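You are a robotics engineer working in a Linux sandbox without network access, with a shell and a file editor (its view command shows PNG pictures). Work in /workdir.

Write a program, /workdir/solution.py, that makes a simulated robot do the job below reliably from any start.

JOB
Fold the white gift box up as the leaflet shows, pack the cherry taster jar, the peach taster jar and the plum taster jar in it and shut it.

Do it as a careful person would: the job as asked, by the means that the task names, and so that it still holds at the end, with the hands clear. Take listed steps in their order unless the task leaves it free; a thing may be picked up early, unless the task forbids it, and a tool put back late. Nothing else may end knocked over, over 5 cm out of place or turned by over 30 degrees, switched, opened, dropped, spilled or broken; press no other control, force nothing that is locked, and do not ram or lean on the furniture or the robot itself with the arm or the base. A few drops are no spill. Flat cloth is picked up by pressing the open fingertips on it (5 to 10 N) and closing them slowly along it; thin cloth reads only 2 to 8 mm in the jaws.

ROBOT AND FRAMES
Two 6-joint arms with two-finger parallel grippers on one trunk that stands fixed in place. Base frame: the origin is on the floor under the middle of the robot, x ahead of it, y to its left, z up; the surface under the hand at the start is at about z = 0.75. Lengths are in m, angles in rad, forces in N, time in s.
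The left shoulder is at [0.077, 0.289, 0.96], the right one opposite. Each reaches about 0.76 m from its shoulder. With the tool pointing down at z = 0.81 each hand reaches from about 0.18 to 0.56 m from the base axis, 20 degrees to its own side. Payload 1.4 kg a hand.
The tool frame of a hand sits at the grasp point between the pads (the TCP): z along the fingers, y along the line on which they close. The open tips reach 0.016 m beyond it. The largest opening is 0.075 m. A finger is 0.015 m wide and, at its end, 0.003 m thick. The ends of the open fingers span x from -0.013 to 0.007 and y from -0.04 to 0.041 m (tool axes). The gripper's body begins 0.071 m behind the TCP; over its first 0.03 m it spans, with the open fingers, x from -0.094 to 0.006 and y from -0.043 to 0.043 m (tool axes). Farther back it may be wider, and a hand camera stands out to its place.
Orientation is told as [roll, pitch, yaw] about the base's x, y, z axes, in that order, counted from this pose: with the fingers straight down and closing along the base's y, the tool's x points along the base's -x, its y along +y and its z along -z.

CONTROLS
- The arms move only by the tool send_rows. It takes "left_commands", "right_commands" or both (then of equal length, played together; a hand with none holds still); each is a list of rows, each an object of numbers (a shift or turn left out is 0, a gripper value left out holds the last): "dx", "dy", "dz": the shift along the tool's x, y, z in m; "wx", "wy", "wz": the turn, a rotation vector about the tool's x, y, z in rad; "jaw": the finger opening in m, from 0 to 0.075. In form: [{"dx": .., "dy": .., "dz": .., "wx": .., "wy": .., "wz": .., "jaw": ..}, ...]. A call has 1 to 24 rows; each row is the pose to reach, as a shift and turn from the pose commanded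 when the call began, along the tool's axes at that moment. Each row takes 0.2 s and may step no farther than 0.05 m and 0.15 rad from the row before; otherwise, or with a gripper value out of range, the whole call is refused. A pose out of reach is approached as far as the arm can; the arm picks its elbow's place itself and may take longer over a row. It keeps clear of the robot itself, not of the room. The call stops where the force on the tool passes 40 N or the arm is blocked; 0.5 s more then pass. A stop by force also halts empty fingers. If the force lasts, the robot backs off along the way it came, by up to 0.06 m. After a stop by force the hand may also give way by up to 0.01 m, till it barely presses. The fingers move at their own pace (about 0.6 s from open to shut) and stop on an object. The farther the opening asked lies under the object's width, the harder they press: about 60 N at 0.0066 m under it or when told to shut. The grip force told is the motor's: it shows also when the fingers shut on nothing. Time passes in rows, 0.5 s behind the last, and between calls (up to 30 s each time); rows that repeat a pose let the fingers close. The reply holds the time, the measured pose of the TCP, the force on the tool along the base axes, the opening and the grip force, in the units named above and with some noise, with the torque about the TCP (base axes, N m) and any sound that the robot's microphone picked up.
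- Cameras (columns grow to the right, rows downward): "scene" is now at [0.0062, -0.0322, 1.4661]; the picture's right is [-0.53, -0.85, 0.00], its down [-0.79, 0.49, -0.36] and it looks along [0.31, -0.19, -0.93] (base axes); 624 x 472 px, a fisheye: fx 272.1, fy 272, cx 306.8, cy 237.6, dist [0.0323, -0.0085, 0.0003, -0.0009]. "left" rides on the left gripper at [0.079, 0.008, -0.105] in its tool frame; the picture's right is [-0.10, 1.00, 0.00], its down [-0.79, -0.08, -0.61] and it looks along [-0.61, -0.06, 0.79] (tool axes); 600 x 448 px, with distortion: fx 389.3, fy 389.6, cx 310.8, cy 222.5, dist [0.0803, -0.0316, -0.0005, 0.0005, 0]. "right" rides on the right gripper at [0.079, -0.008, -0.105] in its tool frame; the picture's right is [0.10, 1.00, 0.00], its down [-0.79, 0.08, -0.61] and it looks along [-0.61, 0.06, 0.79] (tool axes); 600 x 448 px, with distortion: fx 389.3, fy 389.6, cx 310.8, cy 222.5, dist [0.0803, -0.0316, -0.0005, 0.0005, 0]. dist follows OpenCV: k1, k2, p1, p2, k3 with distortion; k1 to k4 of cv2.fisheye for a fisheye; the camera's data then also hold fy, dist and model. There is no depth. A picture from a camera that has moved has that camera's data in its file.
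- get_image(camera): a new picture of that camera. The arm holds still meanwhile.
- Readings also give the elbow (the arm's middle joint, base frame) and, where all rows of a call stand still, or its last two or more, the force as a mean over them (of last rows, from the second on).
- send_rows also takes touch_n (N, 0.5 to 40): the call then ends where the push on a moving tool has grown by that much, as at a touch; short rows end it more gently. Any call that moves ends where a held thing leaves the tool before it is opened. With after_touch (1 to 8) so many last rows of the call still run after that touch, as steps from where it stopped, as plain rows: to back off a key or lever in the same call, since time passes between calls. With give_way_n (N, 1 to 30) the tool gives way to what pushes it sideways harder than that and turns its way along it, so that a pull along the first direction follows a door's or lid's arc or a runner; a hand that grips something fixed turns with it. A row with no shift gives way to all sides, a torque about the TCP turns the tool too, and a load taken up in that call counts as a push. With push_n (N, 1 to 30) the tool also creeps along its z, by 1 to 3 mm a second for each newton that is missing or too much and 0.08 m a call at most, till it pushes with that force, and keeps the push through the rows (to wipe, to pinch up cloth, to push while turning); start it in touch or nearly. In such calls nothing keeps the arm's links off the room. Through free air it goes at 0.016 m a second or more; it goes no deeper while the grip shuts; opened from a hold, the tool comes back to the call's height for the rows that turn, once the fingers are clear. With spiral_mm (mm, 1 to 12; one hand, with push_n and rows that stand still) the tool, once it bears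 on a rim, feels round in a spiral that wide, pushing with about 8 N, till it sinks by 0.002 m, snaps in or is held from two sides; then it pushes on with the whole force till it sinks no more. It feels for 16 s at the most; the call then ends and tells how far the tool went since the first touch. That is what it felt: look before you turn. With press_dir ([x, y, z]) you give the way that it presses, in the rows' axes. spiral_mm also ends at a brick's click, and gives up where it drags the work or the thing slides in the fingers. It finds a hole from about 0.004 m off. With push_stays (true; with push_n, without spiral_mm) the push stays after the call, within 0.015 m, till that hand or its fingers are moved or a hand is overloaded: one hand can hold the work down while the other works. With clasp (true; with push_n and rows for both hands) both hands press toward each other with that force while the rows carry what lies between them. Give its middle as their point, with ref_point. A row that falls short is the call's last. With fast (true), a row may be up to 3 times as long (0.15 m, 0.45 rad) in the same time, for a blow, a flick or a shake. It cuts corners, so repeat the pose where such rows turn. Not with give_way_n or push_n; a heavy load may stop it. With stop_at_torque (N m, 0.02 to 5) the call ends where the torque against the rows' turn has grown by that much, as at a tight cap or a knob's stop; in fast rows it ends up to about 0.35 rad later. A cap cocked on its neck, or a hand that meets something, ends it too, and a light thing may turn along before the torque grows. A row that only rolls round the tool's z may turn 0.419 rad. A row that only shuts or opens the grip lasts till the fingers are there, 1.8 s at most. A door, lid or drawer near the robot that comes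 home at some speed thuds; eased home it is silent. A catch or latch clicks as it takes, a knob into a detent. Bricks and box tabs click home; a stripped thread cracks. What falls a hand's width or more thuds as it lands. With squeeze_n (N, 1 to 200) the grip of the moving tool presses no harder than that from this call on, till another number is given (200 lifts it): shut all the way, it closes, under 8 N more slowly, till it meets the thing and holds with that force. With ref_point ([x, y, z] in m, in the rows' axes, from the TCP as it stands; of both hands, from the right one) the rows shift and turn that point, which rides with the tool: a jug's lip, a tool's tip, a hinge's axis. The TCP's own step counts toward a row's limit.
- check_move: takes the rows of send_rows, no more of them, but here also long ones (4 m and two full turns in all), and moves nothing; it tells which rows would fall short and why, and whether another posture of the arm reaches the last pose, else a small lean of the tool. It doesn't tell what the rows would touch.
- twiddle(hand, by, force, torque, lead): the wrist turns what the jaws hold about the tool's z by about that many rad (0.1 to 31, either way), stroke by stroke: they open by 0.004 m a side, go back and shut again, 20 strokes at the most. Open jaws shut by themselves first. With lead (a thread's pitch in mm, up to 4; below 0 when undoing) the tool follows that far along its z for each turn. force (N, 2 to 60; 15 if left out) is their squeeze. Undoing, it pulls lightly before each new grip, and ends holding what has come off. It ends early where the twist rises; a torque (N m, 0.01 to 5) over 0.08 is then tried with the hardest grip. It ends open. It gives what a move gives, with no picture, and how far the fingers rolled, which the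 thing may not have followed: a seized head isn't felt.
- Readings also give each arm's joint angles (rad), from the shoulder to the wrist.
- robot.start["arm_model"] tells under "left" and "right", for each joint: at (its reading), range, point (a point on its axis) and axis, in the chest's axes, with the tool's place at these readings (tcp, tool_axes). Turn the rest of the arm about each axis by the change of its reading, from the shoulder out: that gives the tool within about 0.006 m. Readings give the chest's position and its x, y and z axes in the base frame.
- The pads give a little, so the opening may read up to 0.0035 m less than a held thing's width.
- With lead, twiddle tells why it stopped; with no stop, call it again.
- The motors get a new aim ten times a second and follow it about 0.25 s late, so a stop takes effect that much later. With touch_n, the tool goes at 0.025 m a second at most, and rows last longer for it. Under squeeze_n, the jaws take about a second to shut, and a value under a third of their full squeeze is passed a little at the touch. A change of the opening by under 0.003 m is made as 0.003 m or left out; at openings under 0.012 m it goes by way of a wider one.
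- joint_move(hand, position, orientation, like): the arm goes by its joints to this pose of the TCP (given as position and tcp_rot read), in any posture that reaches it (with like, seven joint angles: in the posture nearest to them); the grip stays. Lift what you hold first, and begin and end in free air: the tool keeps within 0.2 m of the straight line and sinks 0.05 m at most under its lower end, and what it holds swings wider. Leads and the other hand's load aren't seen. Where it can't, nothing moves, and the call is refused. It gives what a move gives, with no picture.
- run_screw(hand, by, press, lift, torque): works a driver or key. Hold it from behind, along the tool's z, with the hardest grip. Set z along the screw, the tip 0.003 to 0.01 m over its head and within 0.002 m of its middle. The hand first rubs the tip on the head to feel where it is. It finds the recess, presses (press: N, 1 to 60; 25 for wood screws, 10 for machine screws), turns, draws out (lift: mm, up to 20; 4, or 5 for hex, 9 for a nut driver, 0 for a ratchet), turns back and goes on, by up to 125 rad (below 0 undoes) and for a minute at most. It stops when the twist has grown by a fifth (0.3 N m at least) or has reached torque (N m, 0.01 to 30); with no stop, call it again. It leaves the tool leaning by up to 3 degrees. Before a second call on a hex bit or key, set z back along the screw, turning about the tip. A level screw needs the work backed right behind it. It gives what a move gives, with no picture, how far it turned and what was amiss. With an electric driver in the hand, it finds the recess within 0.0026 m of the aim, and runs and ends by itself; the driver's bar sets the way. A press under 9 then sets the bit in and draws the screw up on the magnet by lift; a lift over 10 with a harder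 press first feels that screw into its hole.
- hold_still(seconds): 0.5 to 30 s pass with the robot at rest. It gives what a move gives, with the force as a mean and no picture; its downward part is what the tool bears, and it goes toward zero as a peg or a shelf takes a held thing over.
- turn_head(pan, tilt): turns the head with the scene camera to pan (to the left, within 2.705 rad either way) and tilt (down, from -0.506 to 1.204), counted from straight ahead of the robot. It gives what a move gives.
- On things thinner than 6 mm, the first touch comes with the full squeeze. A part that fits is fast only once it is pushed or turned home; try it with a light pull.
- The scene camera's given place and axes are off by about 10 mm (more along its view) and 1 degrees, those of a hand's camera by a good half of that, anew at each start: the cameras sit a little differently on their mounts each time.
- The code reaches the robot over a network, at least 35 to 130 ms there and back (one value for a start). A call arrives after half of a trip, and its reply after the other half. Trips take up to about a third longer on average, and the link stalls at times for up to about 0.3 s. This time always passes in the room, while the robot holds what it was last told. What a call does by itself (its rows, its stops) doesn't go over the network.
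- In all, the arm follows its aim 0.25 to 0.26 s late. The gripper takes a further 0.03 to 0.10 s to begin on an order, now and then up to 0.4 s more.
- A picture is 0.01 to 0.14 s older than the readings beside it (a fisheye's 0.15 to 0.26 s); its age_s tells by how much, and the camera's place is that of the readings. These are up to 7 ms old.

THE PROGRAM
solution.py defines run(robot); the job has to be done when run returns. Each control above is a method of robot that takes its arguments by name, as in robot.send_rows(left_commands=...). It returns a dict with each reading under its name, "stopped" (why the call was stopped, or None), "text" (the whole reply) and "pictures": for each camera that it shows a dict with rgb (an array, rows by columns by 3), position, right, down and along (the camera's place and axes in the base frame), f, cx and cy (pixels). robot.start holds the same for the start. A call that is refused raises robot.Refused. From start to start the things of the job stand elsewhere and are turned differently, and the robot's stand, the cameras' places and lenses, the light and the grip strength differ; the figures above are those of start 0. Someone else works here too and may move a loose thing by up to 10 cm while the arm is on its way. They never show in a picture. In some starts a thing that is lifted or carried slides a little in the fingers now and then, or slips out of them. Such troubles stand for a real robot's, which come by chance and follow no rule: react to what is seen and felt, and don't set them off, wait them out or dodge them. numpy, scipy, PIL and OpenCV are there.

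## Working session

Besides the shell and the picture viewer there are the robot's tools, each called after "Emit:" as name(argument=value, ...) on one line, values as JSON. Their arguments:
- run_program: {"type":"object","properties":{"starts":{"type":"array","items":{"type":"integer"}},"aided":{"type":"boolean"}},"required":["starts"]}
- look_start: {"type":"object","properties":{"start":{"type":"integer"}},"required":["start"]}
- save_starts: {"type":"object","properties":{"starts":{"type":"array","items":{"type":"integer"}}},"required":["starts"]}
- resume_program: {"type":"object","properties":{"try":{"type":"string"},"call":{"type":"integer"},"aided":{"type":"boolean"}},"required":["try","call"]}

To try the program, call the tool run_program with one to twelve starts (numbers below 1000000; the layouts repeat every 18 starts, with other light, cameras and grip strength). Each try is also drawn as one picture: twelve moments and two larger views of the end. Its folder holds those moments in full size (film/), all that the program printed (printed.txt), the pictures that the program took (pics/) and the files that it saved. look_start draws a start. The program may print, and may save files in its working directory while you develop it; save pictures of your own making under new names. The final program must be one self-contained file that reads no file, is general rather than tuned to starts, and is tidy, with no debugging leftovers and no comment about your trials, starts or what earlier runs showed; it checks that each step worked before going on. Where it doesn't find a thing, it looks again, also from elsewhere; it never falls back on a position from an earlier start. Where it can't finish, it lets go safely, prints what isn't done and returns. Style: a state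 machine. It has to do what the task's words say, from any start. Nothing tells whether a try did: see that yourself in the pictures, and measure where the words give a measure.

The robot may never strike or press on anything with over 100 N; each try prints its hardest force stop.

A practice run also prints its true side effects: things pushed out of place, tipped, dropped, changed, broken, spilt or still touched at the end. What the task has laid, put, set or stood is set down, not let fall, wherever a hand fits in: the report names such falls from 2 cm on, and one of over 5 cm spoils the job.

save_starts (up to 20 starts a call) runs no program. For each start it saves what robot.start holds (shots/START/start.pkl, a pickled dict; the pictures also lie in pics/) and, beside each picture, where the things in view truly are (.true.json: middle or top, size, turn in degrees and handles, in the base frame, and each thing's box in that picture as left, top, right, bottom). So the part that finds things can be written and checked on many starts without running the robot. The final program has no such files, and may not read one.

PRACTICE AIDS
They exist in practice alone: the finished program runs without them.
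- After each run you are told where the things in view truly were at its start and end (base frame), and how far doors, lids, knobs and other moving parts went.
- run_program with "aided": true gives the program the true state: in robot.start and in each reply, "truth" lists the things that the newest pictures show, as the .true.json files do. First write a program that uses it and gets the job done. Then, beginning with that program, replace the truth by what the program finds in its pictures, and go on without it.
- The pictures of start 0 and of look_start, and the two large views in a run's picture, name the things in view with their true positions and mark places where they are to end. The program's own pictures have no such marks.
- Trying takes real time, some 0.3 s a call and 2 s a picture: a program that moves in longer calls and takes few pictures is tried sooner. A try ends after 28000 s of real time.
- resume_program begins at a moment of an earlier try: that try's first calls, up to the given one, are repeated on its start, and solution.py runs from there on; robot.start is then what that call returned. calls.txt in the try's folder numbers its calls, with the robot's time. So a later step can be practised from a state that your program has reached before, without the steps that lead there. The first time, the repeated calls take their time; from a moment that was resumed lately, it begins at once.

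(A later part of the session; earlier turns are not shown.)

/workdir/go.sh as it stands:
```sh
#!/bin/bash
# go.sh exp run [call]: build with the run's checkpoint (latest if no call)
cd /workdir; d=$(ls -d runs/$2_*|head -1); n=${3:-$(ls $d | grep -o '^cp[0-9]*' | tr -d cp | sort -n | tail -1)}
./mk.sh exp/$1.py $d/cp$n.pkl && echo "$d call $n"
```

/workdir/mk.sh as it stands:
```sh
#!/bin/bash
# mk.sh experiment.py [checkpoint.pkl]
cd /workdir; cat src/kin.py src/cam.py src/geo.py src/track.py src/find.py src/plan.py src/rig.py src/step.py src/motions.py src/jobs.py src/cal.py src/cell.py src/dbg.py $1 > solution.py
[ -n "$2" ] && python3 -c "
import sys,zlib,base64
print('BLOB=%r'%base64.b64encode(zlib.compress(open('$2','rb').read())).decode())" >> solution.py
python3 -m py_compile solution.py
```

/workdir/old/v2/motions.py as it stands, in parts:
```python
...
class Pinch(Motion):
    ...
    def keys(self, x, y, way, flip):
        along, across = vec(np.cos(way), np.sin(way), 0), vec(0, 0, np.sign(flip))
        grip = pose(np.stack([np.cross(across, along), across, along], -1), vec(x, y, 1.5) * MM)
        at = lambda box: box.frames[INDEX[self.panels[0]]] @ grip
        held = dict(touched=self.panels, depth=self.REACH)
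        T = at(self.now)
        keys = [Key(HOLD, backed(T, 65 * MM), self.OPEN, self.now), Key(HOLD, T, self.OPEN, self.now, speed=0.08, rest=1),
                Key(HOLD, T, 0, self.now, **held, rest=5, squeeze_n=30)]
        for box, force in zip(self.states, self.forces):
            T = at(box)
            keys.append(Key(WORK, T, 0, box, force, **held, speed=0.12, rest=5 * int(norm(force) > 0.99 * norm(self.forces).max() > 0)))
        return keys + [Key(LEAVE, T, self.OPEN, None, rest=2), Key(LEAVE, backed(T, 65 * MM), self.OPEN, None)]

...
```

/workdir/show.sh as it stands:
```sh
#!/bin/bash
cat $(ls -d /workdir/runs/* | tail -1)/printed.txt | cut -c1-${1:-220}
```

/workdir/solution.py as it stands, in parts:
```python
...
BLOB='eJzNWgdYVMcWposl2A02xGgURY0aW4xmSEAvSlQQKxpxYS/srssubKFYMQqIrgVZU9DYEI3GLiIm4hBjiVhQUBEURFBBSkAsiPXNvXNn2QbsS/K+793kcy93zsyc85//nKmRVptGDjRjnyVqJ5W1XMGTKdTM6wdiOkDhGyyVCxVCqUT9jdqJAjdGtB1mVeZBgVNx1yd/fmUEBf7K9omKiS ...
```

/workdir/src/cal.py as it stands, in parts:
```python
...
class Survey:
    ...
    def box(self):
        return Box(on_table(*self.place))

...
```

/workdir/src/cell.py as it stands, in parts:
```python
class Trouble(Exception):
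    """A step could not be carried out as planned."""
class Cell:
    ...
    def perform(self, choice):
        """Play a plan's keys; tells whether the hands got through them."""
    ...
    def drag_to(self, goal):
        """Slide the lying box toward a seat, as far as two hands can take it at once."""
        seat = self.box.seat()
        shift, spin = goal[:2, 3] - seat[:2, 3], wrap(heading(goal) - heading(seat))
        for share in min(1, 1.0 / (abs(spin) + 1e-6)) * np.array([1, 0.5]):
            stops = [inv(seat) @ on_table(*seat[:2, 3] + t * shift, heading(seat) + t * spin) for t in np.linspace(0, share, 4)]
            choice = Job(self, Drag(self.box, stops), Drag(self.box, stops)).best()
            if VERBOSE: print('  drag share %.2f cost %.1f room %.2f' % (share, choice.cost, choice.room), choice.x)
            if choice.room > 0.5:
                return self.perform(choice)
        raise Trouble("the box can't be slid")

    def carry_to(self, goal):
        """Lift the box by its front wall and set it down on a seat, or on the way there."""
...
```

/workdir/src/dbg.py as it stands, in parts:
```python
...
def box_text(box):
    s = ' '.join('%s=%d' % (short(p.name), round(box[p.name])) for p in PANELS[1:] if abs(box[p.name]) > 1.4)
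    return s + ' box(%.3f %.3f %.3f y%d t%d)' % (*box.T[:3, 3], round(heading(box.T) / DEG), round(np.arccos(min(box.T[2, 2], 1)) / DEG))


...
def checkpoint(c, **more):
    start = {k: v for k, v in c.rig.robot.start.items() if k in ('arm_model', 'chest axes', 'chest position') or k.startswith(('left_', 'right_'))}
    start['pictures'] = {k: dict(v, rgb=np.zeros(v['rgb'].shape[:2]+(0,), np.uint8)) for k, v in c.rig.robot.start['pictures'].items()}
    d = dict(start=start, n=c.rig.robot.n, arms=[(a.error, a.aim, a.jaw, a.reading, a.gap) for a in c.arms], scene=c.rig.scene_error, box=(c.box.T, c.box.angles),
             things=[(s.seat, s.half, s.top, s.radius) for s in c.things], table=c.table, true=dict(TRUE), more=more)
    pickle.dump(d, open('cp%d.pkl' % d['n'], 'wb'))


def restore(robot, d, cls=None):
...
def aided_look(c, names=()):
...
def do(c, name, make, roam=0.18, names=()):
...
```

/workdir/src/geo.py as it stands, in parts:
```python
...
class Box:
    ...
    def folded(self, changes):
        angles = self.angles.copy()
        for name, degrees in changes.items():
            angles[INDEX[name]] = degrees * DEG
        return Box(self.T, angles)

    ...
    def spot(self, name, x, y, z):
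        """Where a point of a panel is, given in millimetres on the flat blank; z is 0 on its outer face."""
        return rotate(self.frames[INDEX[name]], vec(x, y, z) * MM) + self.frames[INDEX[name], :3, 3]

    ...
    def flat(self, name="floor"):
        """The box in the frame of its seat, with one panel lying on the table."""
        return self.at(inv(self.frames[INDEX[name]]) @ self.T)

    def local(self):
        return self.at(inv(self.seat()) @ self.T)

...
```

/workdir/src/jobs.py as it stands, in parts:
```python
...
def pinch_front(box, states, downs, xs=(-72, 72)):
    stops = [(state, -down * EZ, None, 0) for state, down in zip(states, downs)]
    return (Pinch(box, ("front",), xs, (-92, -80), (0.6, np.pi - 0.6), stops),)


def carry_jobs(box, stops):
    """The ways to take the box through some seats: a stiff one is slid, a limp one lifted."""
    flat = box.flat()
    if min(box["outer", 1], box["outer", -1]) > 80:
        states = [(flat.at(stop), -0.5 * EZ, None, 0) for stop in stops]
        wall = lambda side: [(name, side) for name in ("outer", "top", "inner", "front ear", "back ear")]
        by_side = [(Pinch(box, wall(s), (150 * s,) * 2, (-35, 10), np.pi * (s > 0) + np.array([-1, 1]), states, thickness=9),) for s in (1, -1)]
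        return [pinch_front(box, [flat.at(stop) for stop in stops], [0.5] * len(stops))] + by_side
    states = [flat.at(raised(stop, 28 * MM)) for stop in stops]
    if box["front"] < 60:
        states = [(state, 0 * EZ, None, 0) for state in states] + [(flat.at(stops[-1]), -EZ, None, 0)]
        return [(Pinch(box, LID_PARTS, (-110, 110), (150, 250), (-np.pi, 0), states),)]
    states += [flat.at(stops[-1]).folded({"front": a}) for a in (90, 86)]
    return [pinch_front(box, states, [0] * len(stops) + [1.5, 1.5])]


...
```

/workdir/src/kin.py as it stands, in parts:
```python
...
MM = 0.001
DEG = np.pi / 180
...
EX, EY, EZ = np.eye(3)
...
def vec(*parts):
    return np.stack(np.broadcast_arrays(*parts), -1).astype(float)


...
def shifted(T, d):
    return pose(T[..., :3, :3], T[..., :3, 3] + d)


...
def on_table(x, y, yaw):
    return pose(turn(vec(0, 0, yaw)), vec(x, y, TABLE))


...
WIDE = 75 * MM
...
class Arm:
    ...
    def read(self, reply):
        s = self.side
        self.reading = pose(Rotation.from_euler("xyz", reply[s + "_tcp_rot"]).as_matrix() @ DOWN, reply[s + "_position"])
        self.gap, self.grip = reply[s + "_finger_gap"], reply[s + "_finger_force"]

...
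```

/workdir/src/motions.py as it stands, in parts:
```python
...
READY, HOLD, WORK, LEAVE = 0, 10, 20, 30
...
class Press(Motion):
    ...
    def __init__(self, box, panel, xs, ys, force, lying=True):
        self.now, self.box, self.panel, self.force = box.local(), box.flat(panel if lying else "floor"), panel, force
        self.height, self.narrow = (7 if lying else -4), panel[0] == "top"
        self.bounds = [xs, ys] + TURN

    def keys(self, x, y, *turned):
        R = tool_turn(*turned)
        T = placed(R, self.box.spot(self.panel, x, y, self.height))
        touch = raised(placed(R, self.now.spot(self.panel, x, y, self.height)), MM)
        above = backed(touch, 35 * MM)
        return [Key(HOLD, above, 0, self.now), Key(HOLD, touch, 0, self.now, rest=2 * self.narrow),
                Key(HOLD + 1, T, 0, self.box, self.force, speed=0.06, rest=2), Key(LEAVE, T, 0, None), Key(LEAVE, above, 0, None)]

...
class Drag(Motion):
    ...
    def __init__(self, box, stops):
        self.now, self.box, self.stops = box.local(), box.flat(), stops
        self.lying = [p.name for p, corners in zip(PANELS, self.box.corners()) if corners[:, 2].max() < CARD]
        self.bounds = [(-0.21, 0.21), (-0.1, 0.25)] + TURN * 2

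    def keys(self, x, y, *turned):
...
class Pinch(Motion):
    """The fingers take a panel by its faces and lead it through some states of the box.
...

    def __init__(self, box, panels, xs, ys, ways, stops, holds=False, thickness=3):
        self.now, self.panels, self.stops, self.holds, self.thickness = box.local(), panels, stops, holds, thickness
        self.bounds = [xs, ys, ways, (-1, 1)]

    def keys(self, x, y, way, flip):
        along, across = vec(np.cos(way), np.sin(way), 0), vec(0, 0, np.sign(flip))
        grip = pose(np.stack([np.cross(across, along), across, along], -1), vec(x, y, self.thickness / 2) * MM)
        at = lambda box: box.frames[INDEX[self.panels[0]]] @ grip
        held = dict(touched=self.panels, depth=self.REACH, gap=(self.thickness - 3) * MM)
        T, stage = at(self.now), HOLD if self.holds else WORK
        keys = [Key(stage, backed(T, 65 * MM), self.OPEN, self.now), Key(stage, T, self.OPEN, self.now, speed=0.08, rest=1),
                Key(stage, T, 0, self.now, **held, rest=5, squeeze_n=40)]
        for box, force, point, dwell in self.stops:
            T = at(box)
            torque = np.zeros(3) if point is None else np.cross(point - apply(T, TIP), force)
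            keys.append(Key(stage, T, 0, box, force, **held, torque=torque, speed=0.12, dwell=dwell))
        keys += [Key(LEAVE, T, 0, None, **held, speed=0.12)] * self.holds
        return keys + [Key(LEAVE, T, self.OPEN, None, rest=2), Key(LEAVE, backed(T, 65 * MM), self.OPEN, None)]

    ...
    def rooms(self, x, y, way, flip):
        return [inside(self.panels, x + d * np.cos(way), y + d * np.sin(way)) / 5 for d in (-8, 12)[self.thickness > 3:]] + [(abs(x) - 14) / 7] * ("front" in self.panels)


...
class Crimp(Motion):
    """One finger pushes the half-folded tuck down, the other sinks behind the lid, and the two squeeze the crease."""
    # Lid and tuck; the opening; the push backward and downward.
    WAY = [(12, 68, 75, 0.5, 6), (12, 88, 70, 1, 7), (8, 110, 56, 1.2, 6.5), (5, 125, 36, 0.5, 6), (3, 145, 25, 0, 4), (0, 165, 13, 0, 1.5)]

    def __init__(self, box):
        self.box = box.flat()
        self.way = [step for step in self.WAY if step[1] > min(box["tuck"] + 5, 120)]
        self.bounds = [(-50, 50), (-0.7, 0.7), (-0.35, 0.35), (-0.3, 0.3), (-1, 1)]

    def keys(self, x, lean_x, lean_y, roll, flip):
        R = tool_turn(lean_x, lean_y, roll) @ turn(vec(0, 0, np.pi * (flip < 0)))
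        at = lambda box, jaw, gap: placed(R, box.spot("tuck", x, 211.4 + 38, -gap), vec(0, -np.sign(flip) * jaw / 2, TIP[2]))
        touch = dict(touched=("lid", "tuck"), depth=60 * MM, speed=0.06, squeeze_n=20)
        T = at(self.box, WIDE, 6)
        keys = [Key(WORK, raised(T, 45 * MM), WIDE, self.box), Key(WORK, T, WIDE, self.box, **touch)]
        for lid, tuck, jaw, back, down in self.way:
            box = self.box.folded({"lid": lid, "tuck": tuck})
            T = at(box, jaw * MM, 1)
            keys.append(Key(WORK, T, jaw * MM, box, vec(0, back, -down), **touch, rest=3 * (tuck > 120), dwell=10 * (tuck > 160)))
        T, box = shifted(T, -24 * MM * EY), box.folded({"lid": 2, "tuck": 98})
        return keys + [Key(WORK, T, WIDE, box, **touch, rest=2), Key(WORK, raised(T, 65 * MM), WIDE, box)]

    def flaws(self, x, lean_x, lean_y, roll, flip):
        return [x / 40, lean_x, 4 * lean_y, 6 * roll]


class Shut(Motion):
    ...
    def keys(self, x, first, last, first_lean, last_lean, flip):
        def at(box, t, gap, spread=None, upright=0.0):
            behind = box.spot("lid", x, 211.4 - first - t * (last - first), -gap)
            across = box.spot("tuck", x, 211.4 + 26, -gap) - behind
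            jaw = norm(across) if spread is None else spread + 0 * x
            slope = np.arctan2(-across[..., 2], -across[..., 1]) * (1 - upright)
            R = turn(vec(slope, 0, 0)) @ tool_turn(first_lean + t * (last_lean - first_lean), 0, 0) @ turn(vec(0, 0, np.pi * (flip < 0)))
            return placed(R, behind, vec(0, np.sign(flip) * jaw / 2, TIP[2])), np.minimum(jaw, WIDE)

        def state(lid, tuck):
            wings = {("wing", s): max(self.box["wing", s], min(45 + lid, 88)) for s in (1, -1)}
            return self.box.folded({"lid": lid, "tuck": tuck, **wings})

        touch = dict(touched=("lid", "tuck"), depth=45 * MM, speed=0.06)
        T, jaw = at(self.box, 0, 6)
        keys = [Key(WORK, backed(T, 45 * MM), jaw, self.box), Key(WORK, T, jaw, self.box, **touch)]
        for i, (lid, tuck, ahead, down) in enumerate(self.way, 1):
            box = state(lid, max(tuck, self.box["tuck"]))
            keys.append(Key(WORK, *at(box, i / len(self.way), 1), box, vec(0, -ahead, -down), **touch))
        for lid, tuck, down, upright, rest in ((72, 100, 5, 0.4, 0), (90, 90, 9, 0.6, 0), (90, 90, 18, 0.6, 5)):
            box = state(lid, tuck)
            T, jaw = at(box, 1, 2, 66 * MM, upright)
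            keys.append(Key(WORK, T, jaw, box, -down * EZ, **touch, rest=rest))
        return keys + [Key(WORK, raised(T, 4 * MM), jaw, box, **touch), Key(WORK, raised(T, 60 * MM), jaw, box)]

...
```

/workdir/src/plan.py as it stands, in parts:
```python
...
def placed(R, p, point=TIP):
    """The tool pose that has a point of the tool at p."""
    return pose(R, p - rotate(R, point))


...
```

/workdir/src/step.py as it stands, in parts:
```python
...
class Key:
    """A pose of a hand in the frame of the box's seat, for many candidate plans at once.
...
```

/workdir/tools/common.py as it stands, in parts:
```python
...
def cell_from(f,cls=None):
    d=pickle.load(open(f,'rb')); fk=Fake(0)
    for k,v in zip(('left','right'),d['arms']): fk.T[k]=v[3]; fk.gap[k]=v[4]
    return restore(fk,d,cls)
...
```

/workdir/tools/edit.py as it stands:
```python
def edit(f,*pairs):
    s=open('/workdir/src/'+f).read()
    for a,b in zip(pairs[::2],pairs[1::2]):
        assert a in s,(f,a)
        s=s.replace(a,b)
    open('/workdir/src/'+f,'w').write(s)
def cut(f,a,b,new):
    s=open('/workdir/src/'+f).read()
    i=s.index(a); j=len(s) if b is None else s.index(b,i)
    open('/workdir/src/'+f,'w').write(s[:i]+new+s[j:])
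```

Emit:
resume_program(try="060_start2", call=529, aided=true)

```text
start 2: the program ran to its end; ended at 1343 s after 17 calls; force stops 0; side effects: none; picture: runs/061_start2/film.png
truly, at the start (base frame, m): white gift box middle [0.389, 0.171, 0.751], turned -64.0 degrees; cherry taster jar middle [0.385, -0.25, 0.773], turned -68.0 degrees; white gift box inside top [0.393, 0.173, 0.753], turned -64.0 degrees; peach taster jar middle [0.459, -0.22, 0.773], turned -68.0 degrees; plum taster jar middle [0.533, -0.189, 0.773], turned -68.0 degrees; white gift box front wall middle [0.315, 0.136, 0.751], turned to 0.0 degrees (shut 90.0, open 0.0); white gift box right front ear middle [0.365, 0.035, 0.751], turned to -0.0 degrees (shut 90.0, open 0.0); white gift box left front ear middle [0.267, 0.238, 0.751], turned to -0.0 degrees (shut 90.0, open 0.0); white gift box right outer wall middle [0.443, 0.06, 0.751], turned to -0.0 degrees (shut 90.0, open 0.0); white gift box left outer wall middle [0.335, 0.283, 0.751], turned to -0.0 degrees (shut 90.0, open 0.0); white gift box back wall middle [0.463, 0.207, 0.751], turned to -0.0 degrees (shut 90.0, open 0.0); white gift box right wall top middle [0.458, 0.029, 0.751], turned to -0.0 degrees (shut 90.0, open 0.0); white gift box left wall top middle [0.32, 0.313, 0.751], turned to -0.0 degrees (shut 90.0, open 0.0); white gift box right back ear middle [0.51, 0.105, 0.751], turned to 0.0 degrees (shut 90.0, open 0.0); white gift box right inner wall middle [0.472, 0.0, 0.751], turned to -0.0 degrees (shut 90.0, open 0.0); white gift box left back ear middle [0.412, 0.308, 0.751], turned to 0.0 degrees (shut 90.0, open 0.0)
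truly, at the end (base frame, m): white gift box middle [0.521, 0.075, 0.751], turned -150.0 degrees; cherry taster jar middle [0.385, -0.25, 0.773], turned -68.0 degrees; white gift box inside top [0.523, 0.072, 0.753], turned -150.0 degrees; peach taster jar middle [0.459, -0.22, 0.773], turned -68.0 degrees; plum taster jar middle [0.533, -0.189, 0.773], turned -68.0 degrees; white gift box right lid wing middle [0.454, 0.009, 0.86], turned to 66.0 degrees (shut 90.0, open 0.0); white gift box tuck flap middle [0.53, 0.06, 0.928], turned to 45.1 degrees (shut 90.0, open 0.0); white gift box lid middle [0.544, 0.036, 0.862], turned to 6.5 degrees (shut 90.0, open 0.0); white gift box right wall top middle [0.443, 0.03, 0.813], turned to 85.3 degrees (shut 90.0, open 0.0); white gift box front wall middle [0.496, 0.12, 0.782], turned to 90.2 degrees (shut 90.0, open 0.0); white gift box right outer wall middle [0.44, 0.029, 0.782], turned to 89.6 degrees (shut 90.0, open 0.0); white gift box right inner wall middle [0.446, 0.032, 0.783], turned to 94.0 degrees (shut 90.0, open 0.0); white gift box back wall middle [0.547, 0.031, 0.782], turned to 90.5 degrees (shut 90.0, open 0.0); white gift box left wall top middle [0.6, 0.12, 0.813], turned to 84.3 degrees (shut 90.0, open 0.0); white gift box left lid wing middle [0.612, 0.099, 0.86], turned to 67.7 degrees (shut 90.0, open 0.0); white gift box left inner wall middle [0.596, 0.118, 0.784], turned to 94.9 degrees (shut 90.0, open 0.0)
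truly, parts that move: white gift box front wall turns from 90 (shut) to 0 (open) degrees: 0 at the start, 0 to 90.2 on the way, 90.2 at the end; white gift box right front ear turns from 90 (shut) to 0 (open) degrees: -0 at the start, -0 to -0 on the way, -0 at the end; white gift box left front ear turns from 90 (shut) to 0 (open) degrees: -0 at the start, -0 to 89.5 on the way, 89.5 at the end; white gift box right outer wall turns from 90 (shut) to 0 (open) degrees: -0 at the start, -0 to 89.6 on the way, 89.6 at the end; white gift box left outer wall turns from 90 (shut) to 0 (open) degrees: -0 at the start, -0 to 89.6 on the way, 89.6 at the end; white gift box back wall turns from 90 (shut) to 0 (open) degrees: -0 at the start, -0 to 91.3 on the way, 90.5 at the end; white gift box right wall top turns from 90 (shut) to 0 (open) degrees: -0 at the start, -0 to 85.3 on the way, 85.3 at the end; white gift box left wall top turns from 90 (shut) to 0 (open) degrees: -0 at the start, -0 to 84.3 on the way, 84.3 at the end
crimp 1s
  r cost 0.5 room 1.49 flaws 0.5 seat 0.0
  x 6.10 -0.66 -0.02 0.00 -0.57 0.49 0.07 -2.46
1312 key 1 r 6,46,183 F 0,0,0 g75 | F=90 B=91 L=7 TK=51 lT=84 lI=95 lW=68 rO=90 rT=85 rI=94 rW=66 (503 79 y-141 t0) 
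1314 key 2 r 10,29,155 F 0,0,-5 g75 | F=90 B=91 L=16 TK=81 lT=84 lI=95 lW=68 rO=90 rT=85 rI=94 rW=66 (502 78 y-141 t0) 
1315 key 3 r 11,30,141 F 0,1,-5 g70 | F=90 B=91 L=17 TK=105 lT=84 lI=95 lW=68 rO=90 rT=85 rI=94 rW=66 (502 77 y-141 t0) 
1316 key 4 r 31,38,107 F -1,0,-2 g56 | F=90 B=91 L=7 TK=57 lT=84 lI=95 lW=68 rO=90 rT=85 rI=94 rW=66 (511 61 y-142 t0) 
1318 key 5 r 31,40,110 F -2,-2,-3 g51 | F=90 B=91 L=3 TK=60 lT=84 lI=95 lW=68 rO=90 rT=85 rI=94 rW=66 (516 61 y-145 t1) 
1319 key 6 r 27,42,114 F -3,-2,-4 g49 | F=90 B=91 L=3 TK=57 lT=84 lI=95 lW=68 rO=90 rT=85 rI=94 rW=66 (516 62 y-145 t1) 
1332 key 7 r 5,48,135 F -2,-1,-4 g38 | F=90 B=90 L=4 TK=28 lT=84 lI=95 lW=68 rO=90 rT=85 rI=94 rW=66 (527 70 y-151 t0) 
1333 key 8 r 6,21,128 F -1,0,-1 g75 | F=90 B=91 L=6 TK=42 lT=84 lI=95 lW=68 rO=90 rT=85 rI=94 rW=66 (525 73 y-152 t0) 
1335 key 9 r 6,22,187 F 0,0,0 g75 | F=90 B=91 L=6 TK=42 lT=84 lI=95 lW=68 rO=90 rT=85 rI=94 rW=66 (525 73 y-152 t0) 
look 546: F=90 B=91 L=6 TK=45 rfe=89 rbe=89 rW=66 rO=90 rT=85 rI=94 lfe=89 lbe=89 lW=67 lO=91 lT=84 lI=95 box(0.513 0.071 0.749 y-151 t0) share 0.77 off [-0.1  0.1 -0.1 -0.3 -0.5 -0.7]
```

```bash
cd /workdir; ./show.sh 200 | sed 's/l[fb]e=[0-9]* //g; s/r[fb]e=[0-9]* //g; s/[lr][OTI]=[0-9]* //g' | head -24
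```

```text
crimp 1s
  r cost 0.5 room 1.49 flaws 0.5 seat 0.0
  x 6.10 -0.66 -0.02 0.00 -0.57 0.49 0.07 -2.46
1312 key 1 r 6,46,183 F 0,0,0 g75 | F=90 B=91 L=7 TK=51 lW=68 rW=66 (503 79 y-141 t0) 
1314 key 2 r 10,29,155 F 0,0,-5 g75 | F=90 B=91 L=16 TK=81 lW=68 rW=66 (502 78 y-141 t0) 
1315 key 3 r 11,30,141 F 0,1,-5 g70 | F=90 B=91 L=17 TK=105 lW=68 rW=66 (502 77 y-141 t0) 
1316 key 4 r 31,38,107 F -1,0,-2 g56 | F=90 B=91 L=7 TK=57 lW=68 rW=66 (511 61 y-142 t0) 
1318 key 5 r 31,40,110 F -2,-2,-3 g51 | F=90 B=91 L=3 TK=60 lW=68 rW=66 (516 61 y-145 t1) 
1319 key 6 r 27,42,114 F -3,-2,-4 g49 | F=90 B=91 L=3 TK=57 lW=68 rW=66 (516 62 y-145 t1) 
1332 key 7 r 5,48,135 F -2,-1,-4 g38 | F=90 B=90 L=4 TK=28 lW=68 rW=66 (527 70 y-151 t0) 
1333 key 8 r 6,21,128 F -1,0,-1 g75 | F=90 B=91 L=6 TK=42 lW=68 rW=66 (525 73 y-152 t0) 
1335 key 9 r 6,22,187 F 0,0,0 g75 | F=90 B=91 L=6 TK=42 lW=68 rW=66 (525 73 y-152 t0) 
look 546: F=90 B=91 L=6 TK=45 rW=66 lW=67 box(0.513 0.071 0.749 y-151 t0) share 0.77 off [-0.1  0.1 -0.1 -0.3 -0.5 -0.7]
```

```bash
cd /workdir; python3 - <<'E'
exec(open('tools/edit.py').read())
edit('motions.py','''    # Lid and tuck; the opening; the push backward and downward.
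    WAY = [(12, 68, 75, 0.5, 6), (12, 88, 70, 1, 7), (8, 110, 56, 1.2, 6.5), (5, 125, 36, 0.5, 6), (3, 145, 25, 0, 4), (0, 165, 13, 0, 1.5)]
''','''    # Lid and tuck; how far from the crease the finger bears; the opening; the push downward.
    WAY = [(13, 70, 36, 72, 4), (16, 98, 35, 56, 4.3), (16, 116, 32, 32, 4.3), (12, 140, 30, 21, 3), (7, 165, 30, 12, 1.5)]
''','''lambda box, jaw, gap: placed(R, box.spot("tuck", x, 211.4 + 38, -gap)''','''lambda box, lever, jaw, gap: placed(R, box.spot("tuck", x, 211.4 + lever, -gap)''',
'at(self.box, WIDE, 6)','at(self.box, 36, WIDE, 6)',
'for lid, tuck, jaw, back, down in self.way:','for lid, tuck, lever, jaw, down in self.way:',
'at(box, jaw * MM, 1)','at(box, lever, jaw * MM, 1)',
'vec(0, back, -down), **touch, rest=3 * (tuck > 120)','-down * EZ, **touch, rest=3 * (tuck > 90)',
'min(box["tuck"] + 5, 120)','min(box["tuck"] + 5, 110)',
'[x / 40, lean_x, 4 * lean_y, 6 * roll]','[x / 40, 3 * lean_x, 4 * lean_y, 6 * roll]',
'''{"lid": 2, "tuck": 98}''','''{"lid": 6, "tuck": 98}''')
E
./go.sh e36 060; cat > show2.sh <<'E'
#!/bin/bash
/workdir/show.sh 300 | sed 's/l[fb]e=[0-9]* //g; s/r[fb]e=[0-9]* //g; s/[lr][OTI]=[0-9]* //g' | cut -c1-${1:-200}
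E
chmod +x show2.sh
```

```text
runs/060_start2 call 529
```

Emit:
resume_program(try="060_start2", call=529, aided=true)

```text
start 2: the program ran to its end; ended at 1340 s after 17 calls; force stops 0; side effects: none; picture: runs/062_start2/film.png
truly, at the start (base frame, m): white gift box middle [0.389, 0.171, 0.751], turned -64.0 degrees; cherry taster jar middle [0.385, -0.25, 0.773], turned -68.0 degrees; white gift box inside top [0.393, 0.173, 0.753], turned -64.0 degrees; peach taster jar middle [0.459, -0.22, 0.773], turned -68.0 degrees; plum taster jar middle [0.533, -0.189, 0.773], turned -68.0 degrees; white gift box front wall middle [0.315, 0.136, 0.751], turned to 0.0 degrees (shut 90.0, open 0.0); white gift box right front ear middle [0.365, 0.035, 0.751], turned to -0.0 degrees (shut 90.0, open 0.0); white gift box left front ear middle [0.267, 0.238, 0.751], turned to -0.0 degrees (shut 90.0, open 0.0); white gift box right outer wall middle [0.443, 0.06, 0.751], turned to -0.0 degrees (shut 90.0, open 0.0); white gift box left outer wall middle [0.335, 0.283, 0.751], turned to -0.0 degrees (shut 90.0, open 0.0); white gift box back wall middle [0.463, 0.207, 0.751], turned to -0.0 degrees (shut 90.0, open 0.0); white gift box right wall top middle [0.458, 0.029, 0.751], turned to -0.0 degrees (shut 90.0, open 0.0); white gift box left wall top middle [0.32, 0.313, 0.751], turned to -0.0 degrees (shut 90.0, open 0.0); white gift box right back ear middle [0.51, 0.105, 0.751], turned to 0.0 degrees (shut 90.0, open 0.0); white gift box right inner wall middle [0.472, 0.0, 0.751], turned to -0.0 degrees (shut 90.0, open 0.0); white gift box left back ear middle [0.412, 0.308, 0.751], turned to 0.0 degrees (shut 90.0, open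 0.0)
truly, at the end (base frame, m): white gift box middle [0.503, 0.081, 0.751], turned -141.0 degrees; cherry taster jar middle [0.385, -0.25, 0.773], turned -68.0 degrees; white gift box inside top [0.505, 0.078, 0.753], turned -141.0 degrees; peach taster jar middle [0.459, -0.22, 0.773], turned -68.0 degrees; white gift box right lid wing middle [0.446, 0.005, 0.859], turned to 65.7 degrees (shut 90.0, open 0.0); white gift box tuck flap middle [0.509, 0.073, 0.909], turned to 86.8 degrees (shut 90.0, open 0.0); white gift box right wall top middle [0.432, 0.025, 0.813], turned to 85.3 degrees (shut 90.0, open 0.0); white gift box left lid wing middle [0.588, 0.119, 0.859], turned to 67.9 degrees (shut 90.0, open 0.0); white gift box front wall middle [0.47, 0.121, 0.782], turned to 90.2 degrees (shut 90.0, open 0.0); white gift box lid middle [0.53, 0.047, 0.862], turned to 6.6 degrees (shut 90.0, open 0.0); white gift box left wall top middle [0.573, 0.137, 0.813], turned to 84.6 degrees (shut 90.0, open 0.0); white gift box right outer wall middle [0.43, 0.023, 0.782], turned to 89.6 degrees (shut 90.0, open 0.0); white gift box right inner wall middle [0.435, 0.027, 0.783], turned to 94.0 degrees (shut 90.0, open 0.0); white gift box left inner wall middle [0.57, 0.135, 0.783], turned to 94.7 degrees (shut 90.0, open 0.0); white gift box left outer wall middle [0.576, 0.139, 0.782], turned to 89.6 degrees (shut 90.0, open 0.0); white gift box back wall middle [0.534, 0.041, 0.782], turned to 90.9 degrees (shut 90.0, open 0.0)
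truly, parts that move: white gift box front wall turns from 90 (shut) to 0 (open) degrees: 0 at the start, 0 to 90.2 on the way, 90.2 at the end; white gift box right front ear turns from 90 (shut) to 0 (open) degrees: -0 at the start, -0 to -0 on the way, -0 at the end; white gift box left front ear turns from 90 (shut) to 0 (open) degrees: -0 at the start, -0 to -0 on the way, -0 at the end; white gift box right outer wall turns from 90 (shut) to 0 (open) degrees: -0 at the start, -0 to 89.6 on the way, 89.6 at the end; white gift box left outer wall turns from 90 (shut) to 0 (open) degrees: -0 at the start, -0 to 89.6 on the way, 89.6 at the end; white gift box back wall turns from 90 (shut) to 0 (open) degrees: -0 at the start, -0 to 91.3 on the way, 90.9 at the end; white gift box right wall top turns from 90 (shut) to 0 (open) degrees: -0 at the start, -0 to 85.3 on the way, 85.3 at the end; white gift box left wall top turns from 90 (shut) to 0 (open) degrees: -0 at the start, -0 to 84.6 on the way, 84.6 at the end
crimp 1s
  l cost 0.9 room 1.55 flaws 0.9 seat 0.0
  x 2.21 -0.14 0.21 -0.01 0.36 0.49 0.07 -2.46
1316 key 1 l 3,45,190 F 0,0,1 g75 | F=90 B=91 L=7 TK=54 lO=90 lT=84 lI=95 lW=68 rO=90 rT=85 rI=94 rW=66 (503 79 y-141 t0) 
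1318 key 2 l 4,20,161 F 1,0,-2 g72 | F=90 B=91 L=17 TK=77 lO=90 lT=84 lI=95 lW=68 rO=90 rT=85 rI=94 rW=66 (502 79 y-141 t0) 
1320 key 3 l 5,14,146 F 0,0,-3 g56 | F=90 B=91 L=18 TK=100 lO=90 lT=85 lI=95 lW=68 rO=90 rT=85 rI=94 rW=66 (502 79 y-141 t0) 
1321 key 4 l 6,8,133 F 0,0,-3 g34 | F=90 B=91 L=17 TK=119 lO=90 lT=85 lI=95 lW=68 rO=90 rT=85 rI=94 rW=66 (501 80 y-141 t0) 
1324 key 5 l 4,19,138 F 0,0,0 g20 | F=90 B=91 L=13 TK=139 lO=90 lT=85 lI=95 lW=68 rO=90 rT=85 rI=94 rW=66 (501 82 y-141 t0) 
1327 key 6 l 3,31,139 F 0,0,0 g11 | F=90 B=91 L=10 TK=158 lO=90 lT=85 lI=95 lW=68 rO=90 rT=85 rI=94 rW=66 (503 81 y-141 t0) 
1329 key 7 l 4,11,126 F 1,0,1 g75 | F=90 B=91 L=7 TK=87 lO=90 lT=85 lI=95 lW=68 rO=90 rT=85 rI=94 rW=66 (503 81 y-141 t0) 
1330 key 8 l 4,11,191 F 1,-1,1 g75 | F=90 B=91 L=7 TK=87 lO=90 lT=85 lI=95 lW=68 rO=90 rT=85 rI=94 rW=66 (503 81 y-141 t0) 
STOPPED
look 546: F=90 B=91 L=6 TK=87 rfe=89 rbe=89 rW=65 rO=90 rT=85 rI=94 lfe=89 lbe=89 lW=67 lO=91 lT=85 lI=95 box(0.494 0.078 0.750 y-142 t0) share 0.76 off [ 0.1 -0.1 -0.  -1.1 -0.  -0.5]
```

```bash
cd /workdir; tail -18 runs/062_start2/calls.txt | cut -c1-220; grep -n -i "stop" runs/062_start2/printed.txt | cut -c1-300
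```

```text
529 1304.7 s get_image
530 1310.5 s send_rows
531 1314.7 s send_rows
532 1316.1 s send_rows
533 1318.2 s send_rows
534 1320.0 s send_rows
535 1321.8 s send_rows
536 1323.9 s send_rows
537 1324.7 s send_rows
538 1326.4 s send_rows
539 1327.2 s send_rows
540 1329.0 s send_rows
541 1330.4 s send_rows
542 1336.0 s send_rows
543 1339.9 s send_rows
544 1340.0 s get_image
545 1340.1 s get_image
546 1340.2 s get_image
12:STOPPED
```

```bash
cd /workdir; python3 - <<'E'
exec(open('tools/edit.py').read())
edit('motions.py','speed=0.06, squeeze_n=20)','speed=0.06, squeeze_n=20, persist=3)','touch = dict(touched=("lid", "tuck"), depth=45 * MM, speed=0.06)','touch = dict(touched=("lid", "tuck"), depth=45 * MM, speed=0.06, squeeze_n=20, persist=3)')
edit('cell.py','''                if choice.room > 0.5:
                    return self.perform(choice)
        raise Trouble("the box can't be carried")''','''                if choice.room > 0.3:
                    return self.perform(choice)
        raise Trouble("the box can't be carried")''')
E
cat > exp/e37.py <<'E'
def run(robot):
    global VERBOSE
    c=restore(robot,BLOB)
    VERBOSE=0
    c.carry_to(on_table(0.44,0.04,-138*DEG)); aided_look(c); checkpoint(c,**c.more)
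    VERBOSE=2
    do(c,'shut',shut_job)
E
./go.sh e37 062;  cat > /tmp/s.py <<'E'
exec(open('/workdir/tools/common.py').read())
c=cell_from('runs/062_start2/cp546.pkl'); print(box_text(c.box))
c.perform=lambda ch:print('perform')
c.carry_to(on_table(0.44,0.04,-138*DEG))
E
OMP_NUM_THREADS=1 python3 /tmp/s.py | cut -c1-200
```

```text
runs/062_start2 call 546
F=90 B=91 L=6 TK=87 rfe=89 rbe=89 rW=65 rO=90 rT=85 rI=94 lfe=89 lbe=89 lW=67 lO=91 lT=85 lI=95 box(0.494 0.078 0.750 y-142 t0)
  r cost 201.3 room -0.12 flaws 0.0 seat 0.0; 0.0 box(h0) -0.1 b42; 0.1 box(h0) -0.1 b53; 0.2 box(h0) -0.1 b53; 0.3 box(h0) -0.1 b53; 0.4 box(h0) -0.1 b53; 0.5 box(h0) -0.1 b53; 0.6 box(h0) -0.1 b53; 
  x 69 -92 1.77 -0.40 0.49 0.08 -2.47
  r cost 76.3 room 0.14 flaws 0.0 seat 0.0; 0.0 lee 0.1; 0.1 box(h0) 0.4 b58; 0.2 box(h0) 0.4 b58; 0.3 box(h0) 0.4 b58; 0.4 box(h0) 0.4 b58; 0.5 box(h0) 0.4 b58; 0.6 box(h0) 0.4 b58
  x 150 2.35 2.75 -0.81 0.49 0.08 -2.47
  l cost 134.4 room 0.04 flaws 0.2 seat 0.0; 0.1 box(h0) 0.0 b39; 0.2 box(h0) 0.2 b34; 0.3 box(h0) 0.2 b34; 0.4 box(h0) 0.2 b34; 0.5 box(h0) 0.2 b34; 0.6 box(h0) 0.0 b39
  x -150 -31 1.00 -0.89 0.49 0.08 -2.47
  r cost 201.2 room -0.12 flaws 0.0 seat 0.0; 0.0 box(h0) -0.1 b42; 0.1 box(h0) -0.1 b53; 0.2 box(h0) -0.1 b53; 0.3 box(h0) -0.1 b53; 0.4 box(h0) -0.1 b53; 0.5 box(h0) -0.1 b53; 0.6 box(h0) -0.1 b53; 
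  x 69 -92 1.77 -0.85 0.49 0.08 -2.47
  l cost 99.6 room 0.11 flaws 0.2 seat 0.0; 0.1 box(h0) 0.1 b17; 0.2 box(h0) 0.2 b12; 0.3 box(h0) 0.2 b12; 0.4 box(h0) 0.2 b12; 0.5 box(h0) 0.2 b12; 0.6 box(h0) 0.1 b17
  x 150 -30 2.14 0.94 0.49 0.08 -2.47
  l cost 134.4 room 0.04 flaws 0.2 seat 0.0; 0.1 box(h0) 0.0 b39; 0.2 box(h0) 0.2 b34; 0.3 box(h0) 0.2 b34; 0.4 box(h0) 0.2 b34; 0.5 box(h0) 0.2 b34; 0.6 box(h0) 0.0 b39
  x -150 -31 1.00 -0.72 0.49 0.08 -2.47Traceback (most recent call last):
  File "/tmp/s.py", line 4, in <module>
    c.carry_to(on_table(0.44,0.04,-138*DEG))
    ~~~~~~~~~~^^^^^^^^^^^^^^^^^^^^^^^^^^^^^^
  File "<string>", line 102, in carry_to
Trouble: the box can't be carried
```

```bash
cd /workdir; python3 - <<'E'
exec(open('tools/edit.py').read())
edit('motions.py','''and the two squeeze the crease."""''','''and the two squeeze the crease.

    Held like that, the box can be slid through some seats.
    """''',
'''    def __init__(self, box):
        self.box = box.flat()
        self.way = [step for step in self.WAY if step[1]''','''    def __init__(self, box, stops=()):
        self.box, self.stops = box.flat(), stops
        self.way = [step for step in self.WAY if step[1]''',
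'''        T, box = shifted(T, -24 * MM * EY), box.folded({"lid": 6, "tuck": 98})
''','''        keys += [Key(WORK, stop @ T, 7 * MM, box.at(stop), -EZ, **touch) for stop in self.stops]
        box = keys[-1].box.folded({"lid": 6, "tuck": 92})
        T = box.T @ shifted(T, -24 * MM * EY)
''')
edit('jobs.py','''        states = [(flat.at(stop), -0.5 * EZ, None, 0) for stop in stops]
        wall = lambda side: [(name, side) for name in ("outer", "top", "inner", "front ear", "back ear")]
        by_side = [(Pinch(box, wall(s), (150 * s,) * 2, (-35, 10), np.pi * (s > 0) + np.array([-1, 1]), states, thickness=9),) for s in (1, -1)]
        return [pinch_front(box, [flat.at(stop) for stop in stops], [0.5] * len(stops))] + by_side
''','''        return [(Crimp(box, stops),) if box["tuck"] > 40 else pinch_front(box, [flat.at(stop) for stop in stops], [0.5] * len(stops))]
''')
edit('motions.py','''stops, holds=False, thickness=3):
        self.now, self.panels, self.stops, self.holds, self.thickness = box.local(), panels, stops, holds, thickness''','''stops, holds=False):
        self.now, self.panels, self.stops, self.holds = box.local(), panels, stops, holds''',
'vec(x, y, self.thickness / 2) * MM)','vec(x, y, 1.5) * MM)',
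'held = dict(touched=self.panels, depth=self.REACH, gap=(self.thickness - 3) * MM)','held = dict(touched=self.panels, depth=self.REACH)',
'''for d in (-8, 12)[self.thickness > 3:]] +''','''for d in (-8, 12)] +''')
E
OMP_NUM_THREADS=1 python3 /tmp/s.py | cut -c1-200; ./go.sh e37 062
```

```text
F=90 B=91 L=6 TK=87 rfe=89 rbe=89 rW=65 rO=90 rT=85 rI=94 lfe=89 lbe=89 lW=67 lO=91 lT=85 lI=95 box(0.494 0.078 0.750 y-142 t0)
  l cost 0.5 room 1.56 flaws 0.5 seat 0.0
  x 1.92 -0.11 0.15 -0.01 0.31 0.49 0.08 -2.47
perform
runs/062_start2 call 546
```

Emit:
resume_program(try="062_start2", call=546, aided=true)

```text
start 2: the program ran to its end; ended at 1417 s after 34 calls; force stops 0; side effects: none; picture: runs/063_start2/film.png
truly, at the start (base frame, m): white gift box middle [0.389, 0.171, 0.751], turned -64.0 degrees; cherry taster jar middle [0.385, -0.25, 0.773], turned -68.0 degrees; white gift box inside top [0.393, 0.173, 0.753], turned -64.0 degrees; peach taster jar middle [0.459, -0.22, 0.773], turned -68.0 degrees; plum taster jar middle [0.533, -0.189, 0.773], turned -68.0 degrees; white gift box front wall middle [0.315, 0.136, 0.751], turned to 0.0 degrees (shut 90.0, open 0.0); white gift box right front ear middle [0.365, 0.035, 0.751], turned to -0.0 degrees (shut 90.0, open 0.0); white gift box left front ear middle [0.267, 0.238, 0.751], turned to -0.0 degrees (shut 90.0, open 0.0); white gift box right outer wall middle [0.443, 0.06, 0.751], turned to -0.0 degrees (shut 90.0, open 0.0); white gift box left outer wall middle [0.335, 0.283, 0.751], turned to -0.0 degrees (shut 90.0, open 0.0); white gift box back wall middle [0.463, 0.207, 0.751], turned to -0.0 degrees (shut 90.0, open 0.0); white gift box right wall top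 middle [0.458, 0.029, 0.751], turned to -0.0 degrees (shut 90.0, open 0.0); white gift box left wall top middle [0.32, 0.313, 0.751], turned to -0.0 degrees (shut 90.0, open 0.0); white gift box right back ear middle [0.51, 0.105, 0.751], turned to 0.0 degrees (shut 90.0, open 0.0); white gift box right inner wall middle [0.472, 0.0, 0.751], turned to -0.0 degrees (shut 90.0, open 0.0); white gift box left back ear middle [0.412, 0.308, 0.751], turned to 0.0 degrees (shut 90.0, open 0.0)
truly, at the end (base frame, m): white gift box middle [0.448, 0.024, 0.752], turned -100.0 degrees; cherry taster jar middle [0.385, -0.25, 0.773], turned -68.0 degrees; white gift box inside top [0.452, 0.024, 0.753], turned -100.0 degrees; peach taster jar middle [0.459, -0.22, 0.773], turned -68.0 degrees; plum taster jar middle [0.533, -0.189, 0.773], turned -68.0 degrees; white gift box right lid wing middle [0.455, -0.07, 0.859], turned to 65.0 degrees (shut 90.0, open 0.0); white gift box right wall top middle [0.432, -0.064, 0.812], turned to 94.9 degrees (shut 90.0, open 0.0); white gift box tuck flap middle [0.457, 0.023, 0.91], turned to 84.8 degrees (shut 90.0, open 0.0); white gift box lid middle [0.491, 0.017, 0.862], turned to 7.5 degrees (shut 90.0, open 0.0); white gift box right outer wall middle [0.431, -0.068, 0.782], turned to 89.6 degrees (shut 90.0, open 0.0); white gift box right inner wall middle [0.432, -0.061, 0.782], turned to 84.4 degrees (shut 90.0, open 0.0); white gift box left wall top middle [0.464, 0.113, 0.812], turned to 91.1 degrees (shut 90.0, open 0.0); white gift box left lid wing middle [0.487, 0.109, 0.859], turned to 67.6 degrees (shut 90.0, open 0.0); white gift box back wall middle [0.498, 0.015, 0.782], turned to 90.6 degrees (shut 90.0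, open 0.0); taster jar tray middle [0.459, -0.22, 0.755], turned -68.0 degrees; white gift box left outer wall middle [0.465, 0.116, 0.782], turned to 89.5 degrees (shut 90.0, open 0.0)
truly, parts that move: white gift box front wall turns from 90 (shut) to 0 (open) degrees: 0 at the start, 0 to 90.2 on the way, 90.2 at the end; white gift box right front ear turns from 90 (shut) to 0 (open) degrees: -0 at the start, -0 to -0 on the way, -0 at the end; white gift box left front ear turns from 90 (shut) to 0 (open) degrees: -0 at the start, -0 to -0 on the way, -0 at the end; white gift box right outer wall turns from 90 (shut) to 0 (open) degrees: -0 at the start, -0 to 89.6 on the way, 89.6 at the end; white gift box left outer wall turns from 90 (shut) to 0 (open) degrees: -0 at the start, -0 to 89.6 on the way, 89.5 at the end; white gift box back wall turns from 90 (shut) to 0 (open) degrees: -0 at the start, -0 to 91.3 on the way, 90.6 at the end; white gift box right wall top turns from 90 (shut) to 0 (open) degrees: -0 at the start, -0 to 95.3 on the way, 94.9 at the end; white gift box left wall top turns from 90 (shut) to 0 (open) degrees: -0 at the start, -0 to 91.1 on the way, 91.1 at the end
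  l cost 0 room 1.56 at 0.49 0.08 -141
look 562: F=90 B=91 L=7 TK=87 rfe=89 rbe=89 rW=66 rO=90 rT=85 rI=94 lfe=90 lbe=89 lW=68 lO=89 lT=85 lI=95 box(0.449 0.047 0.750 y-138 t0) share 0.79 off [ 0.3 -0.2  0.6 -1.3  0.8 -0.3]
shut 2s
  r cost 2.5 room 0.95 flaws 2.0 seat 0.0
  x 39 27 29 -0.34 -0.18 -0.33 0.45 0.05 -2.41
1395 key 1 r 40,29,150 F 0,0,0 g49 | F=90 B=90 L=7 TK=87 lO=90 lT=85 lI=95 lW=68 rO=90 rT=85 rI=94 rW=66 (458 49 y-138 t0) 
1396 key 2 r 41,16,138 F 0,0,-1 g34 | F=90 B=91 L=14 TK=111 lO=90 lT=85 lI=95 lW=68 rO=90 rT=85 rI=94 rW=66 (456 51 y-138 t0) 
1398 key 3 r 41,1,129 F -1,-1,-4 g32 | F=90 B=91 L=17 TK=126 lO=90 lT=85 lI=95 lW=68 rO=90 rT=85 rI=94 rW=66 (451 56 y-140 t0) 
1400 key 4 r 39,-7,121 F -1,-1,-6 g31 | F=90 B=91 L=18 TK=137 lO=90 lT=85 lI=95 lW=68 rO=90 rT=85 rI=94 rW=66 (447 63 y-141 t0) 
1402 key 5 r 36,-10,110 F 0,-2,-7 g32 | F=90 B=91 L=20 TK=149 lO=90 lT=88 lI=91 lW=69 rO=90 rT=92 rI=88 rW=66 (444 69 y-139 t0) 
1403 key 6 r 36,-6,108 F 0,-2,-8 g32 | F=90 B=91 L=22 TK=157 lO=90 lT=91 lI=88 lW=69 rO=90 rT=95 rI=84 rW=65 (444 70 y-139 t0) 
1404 key 7 r 39,-48,77 F 0,0,-5 g66 | F=90 B=91 L=13 TK=97 lO=90 lT=91 lI=88 lW=68 rO=90 rT=95 rI=84 rW=65 (412 105 y-141 t0) 
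1405 key 8 r 38,-58,73 F -2,1,-15 g66 | F=90 B=91 L=20 TK=97 lO=90 lT=91 lI=88 lW=68 rO=90 rT=95 rI=84 rW=65 (412 105 y-141 t1) 
1408 key 9 r 38,-59,70 F -2,0,-23 g66 | F=90 B=91 L=21 TK=97 lO=90 lT=91 lI=88 lW=68 rO=90 rT=95 rI=84 rW=65 (412 105 y-141 t1) 
1410 key 10 r 38,-52,76 F -1,0,-5 g66 | F=90 B=91 L=16 TK=94 lO=90 lT=91 lI=88 lW=68 rO=90 rT=95 rI=84 rW=65 (412 105 y-141 t0) 
1411 key 11 r 38,-50,122 F 0,0,-1 g66 | F=90 B=91 L=9 TK=88 lO=90 lT=91 lI=88 lW=68 rO=90 rT=95 rI=84 rW=65 (412 106 y-141 t0) 
look 580: F=90 B=91 L=8 TK=85 rfe=89 rbe=89 rW=65 rO=89 rT=95 rI=84 lfe=89 lbe=89 lW=68 lO=90 lT=91 lI=88 box(0.438 0.021 0.751 y-101 t0) share 0.78 off [-0.1  0.1 -0.2 -2.6  0.3  0.7]
```

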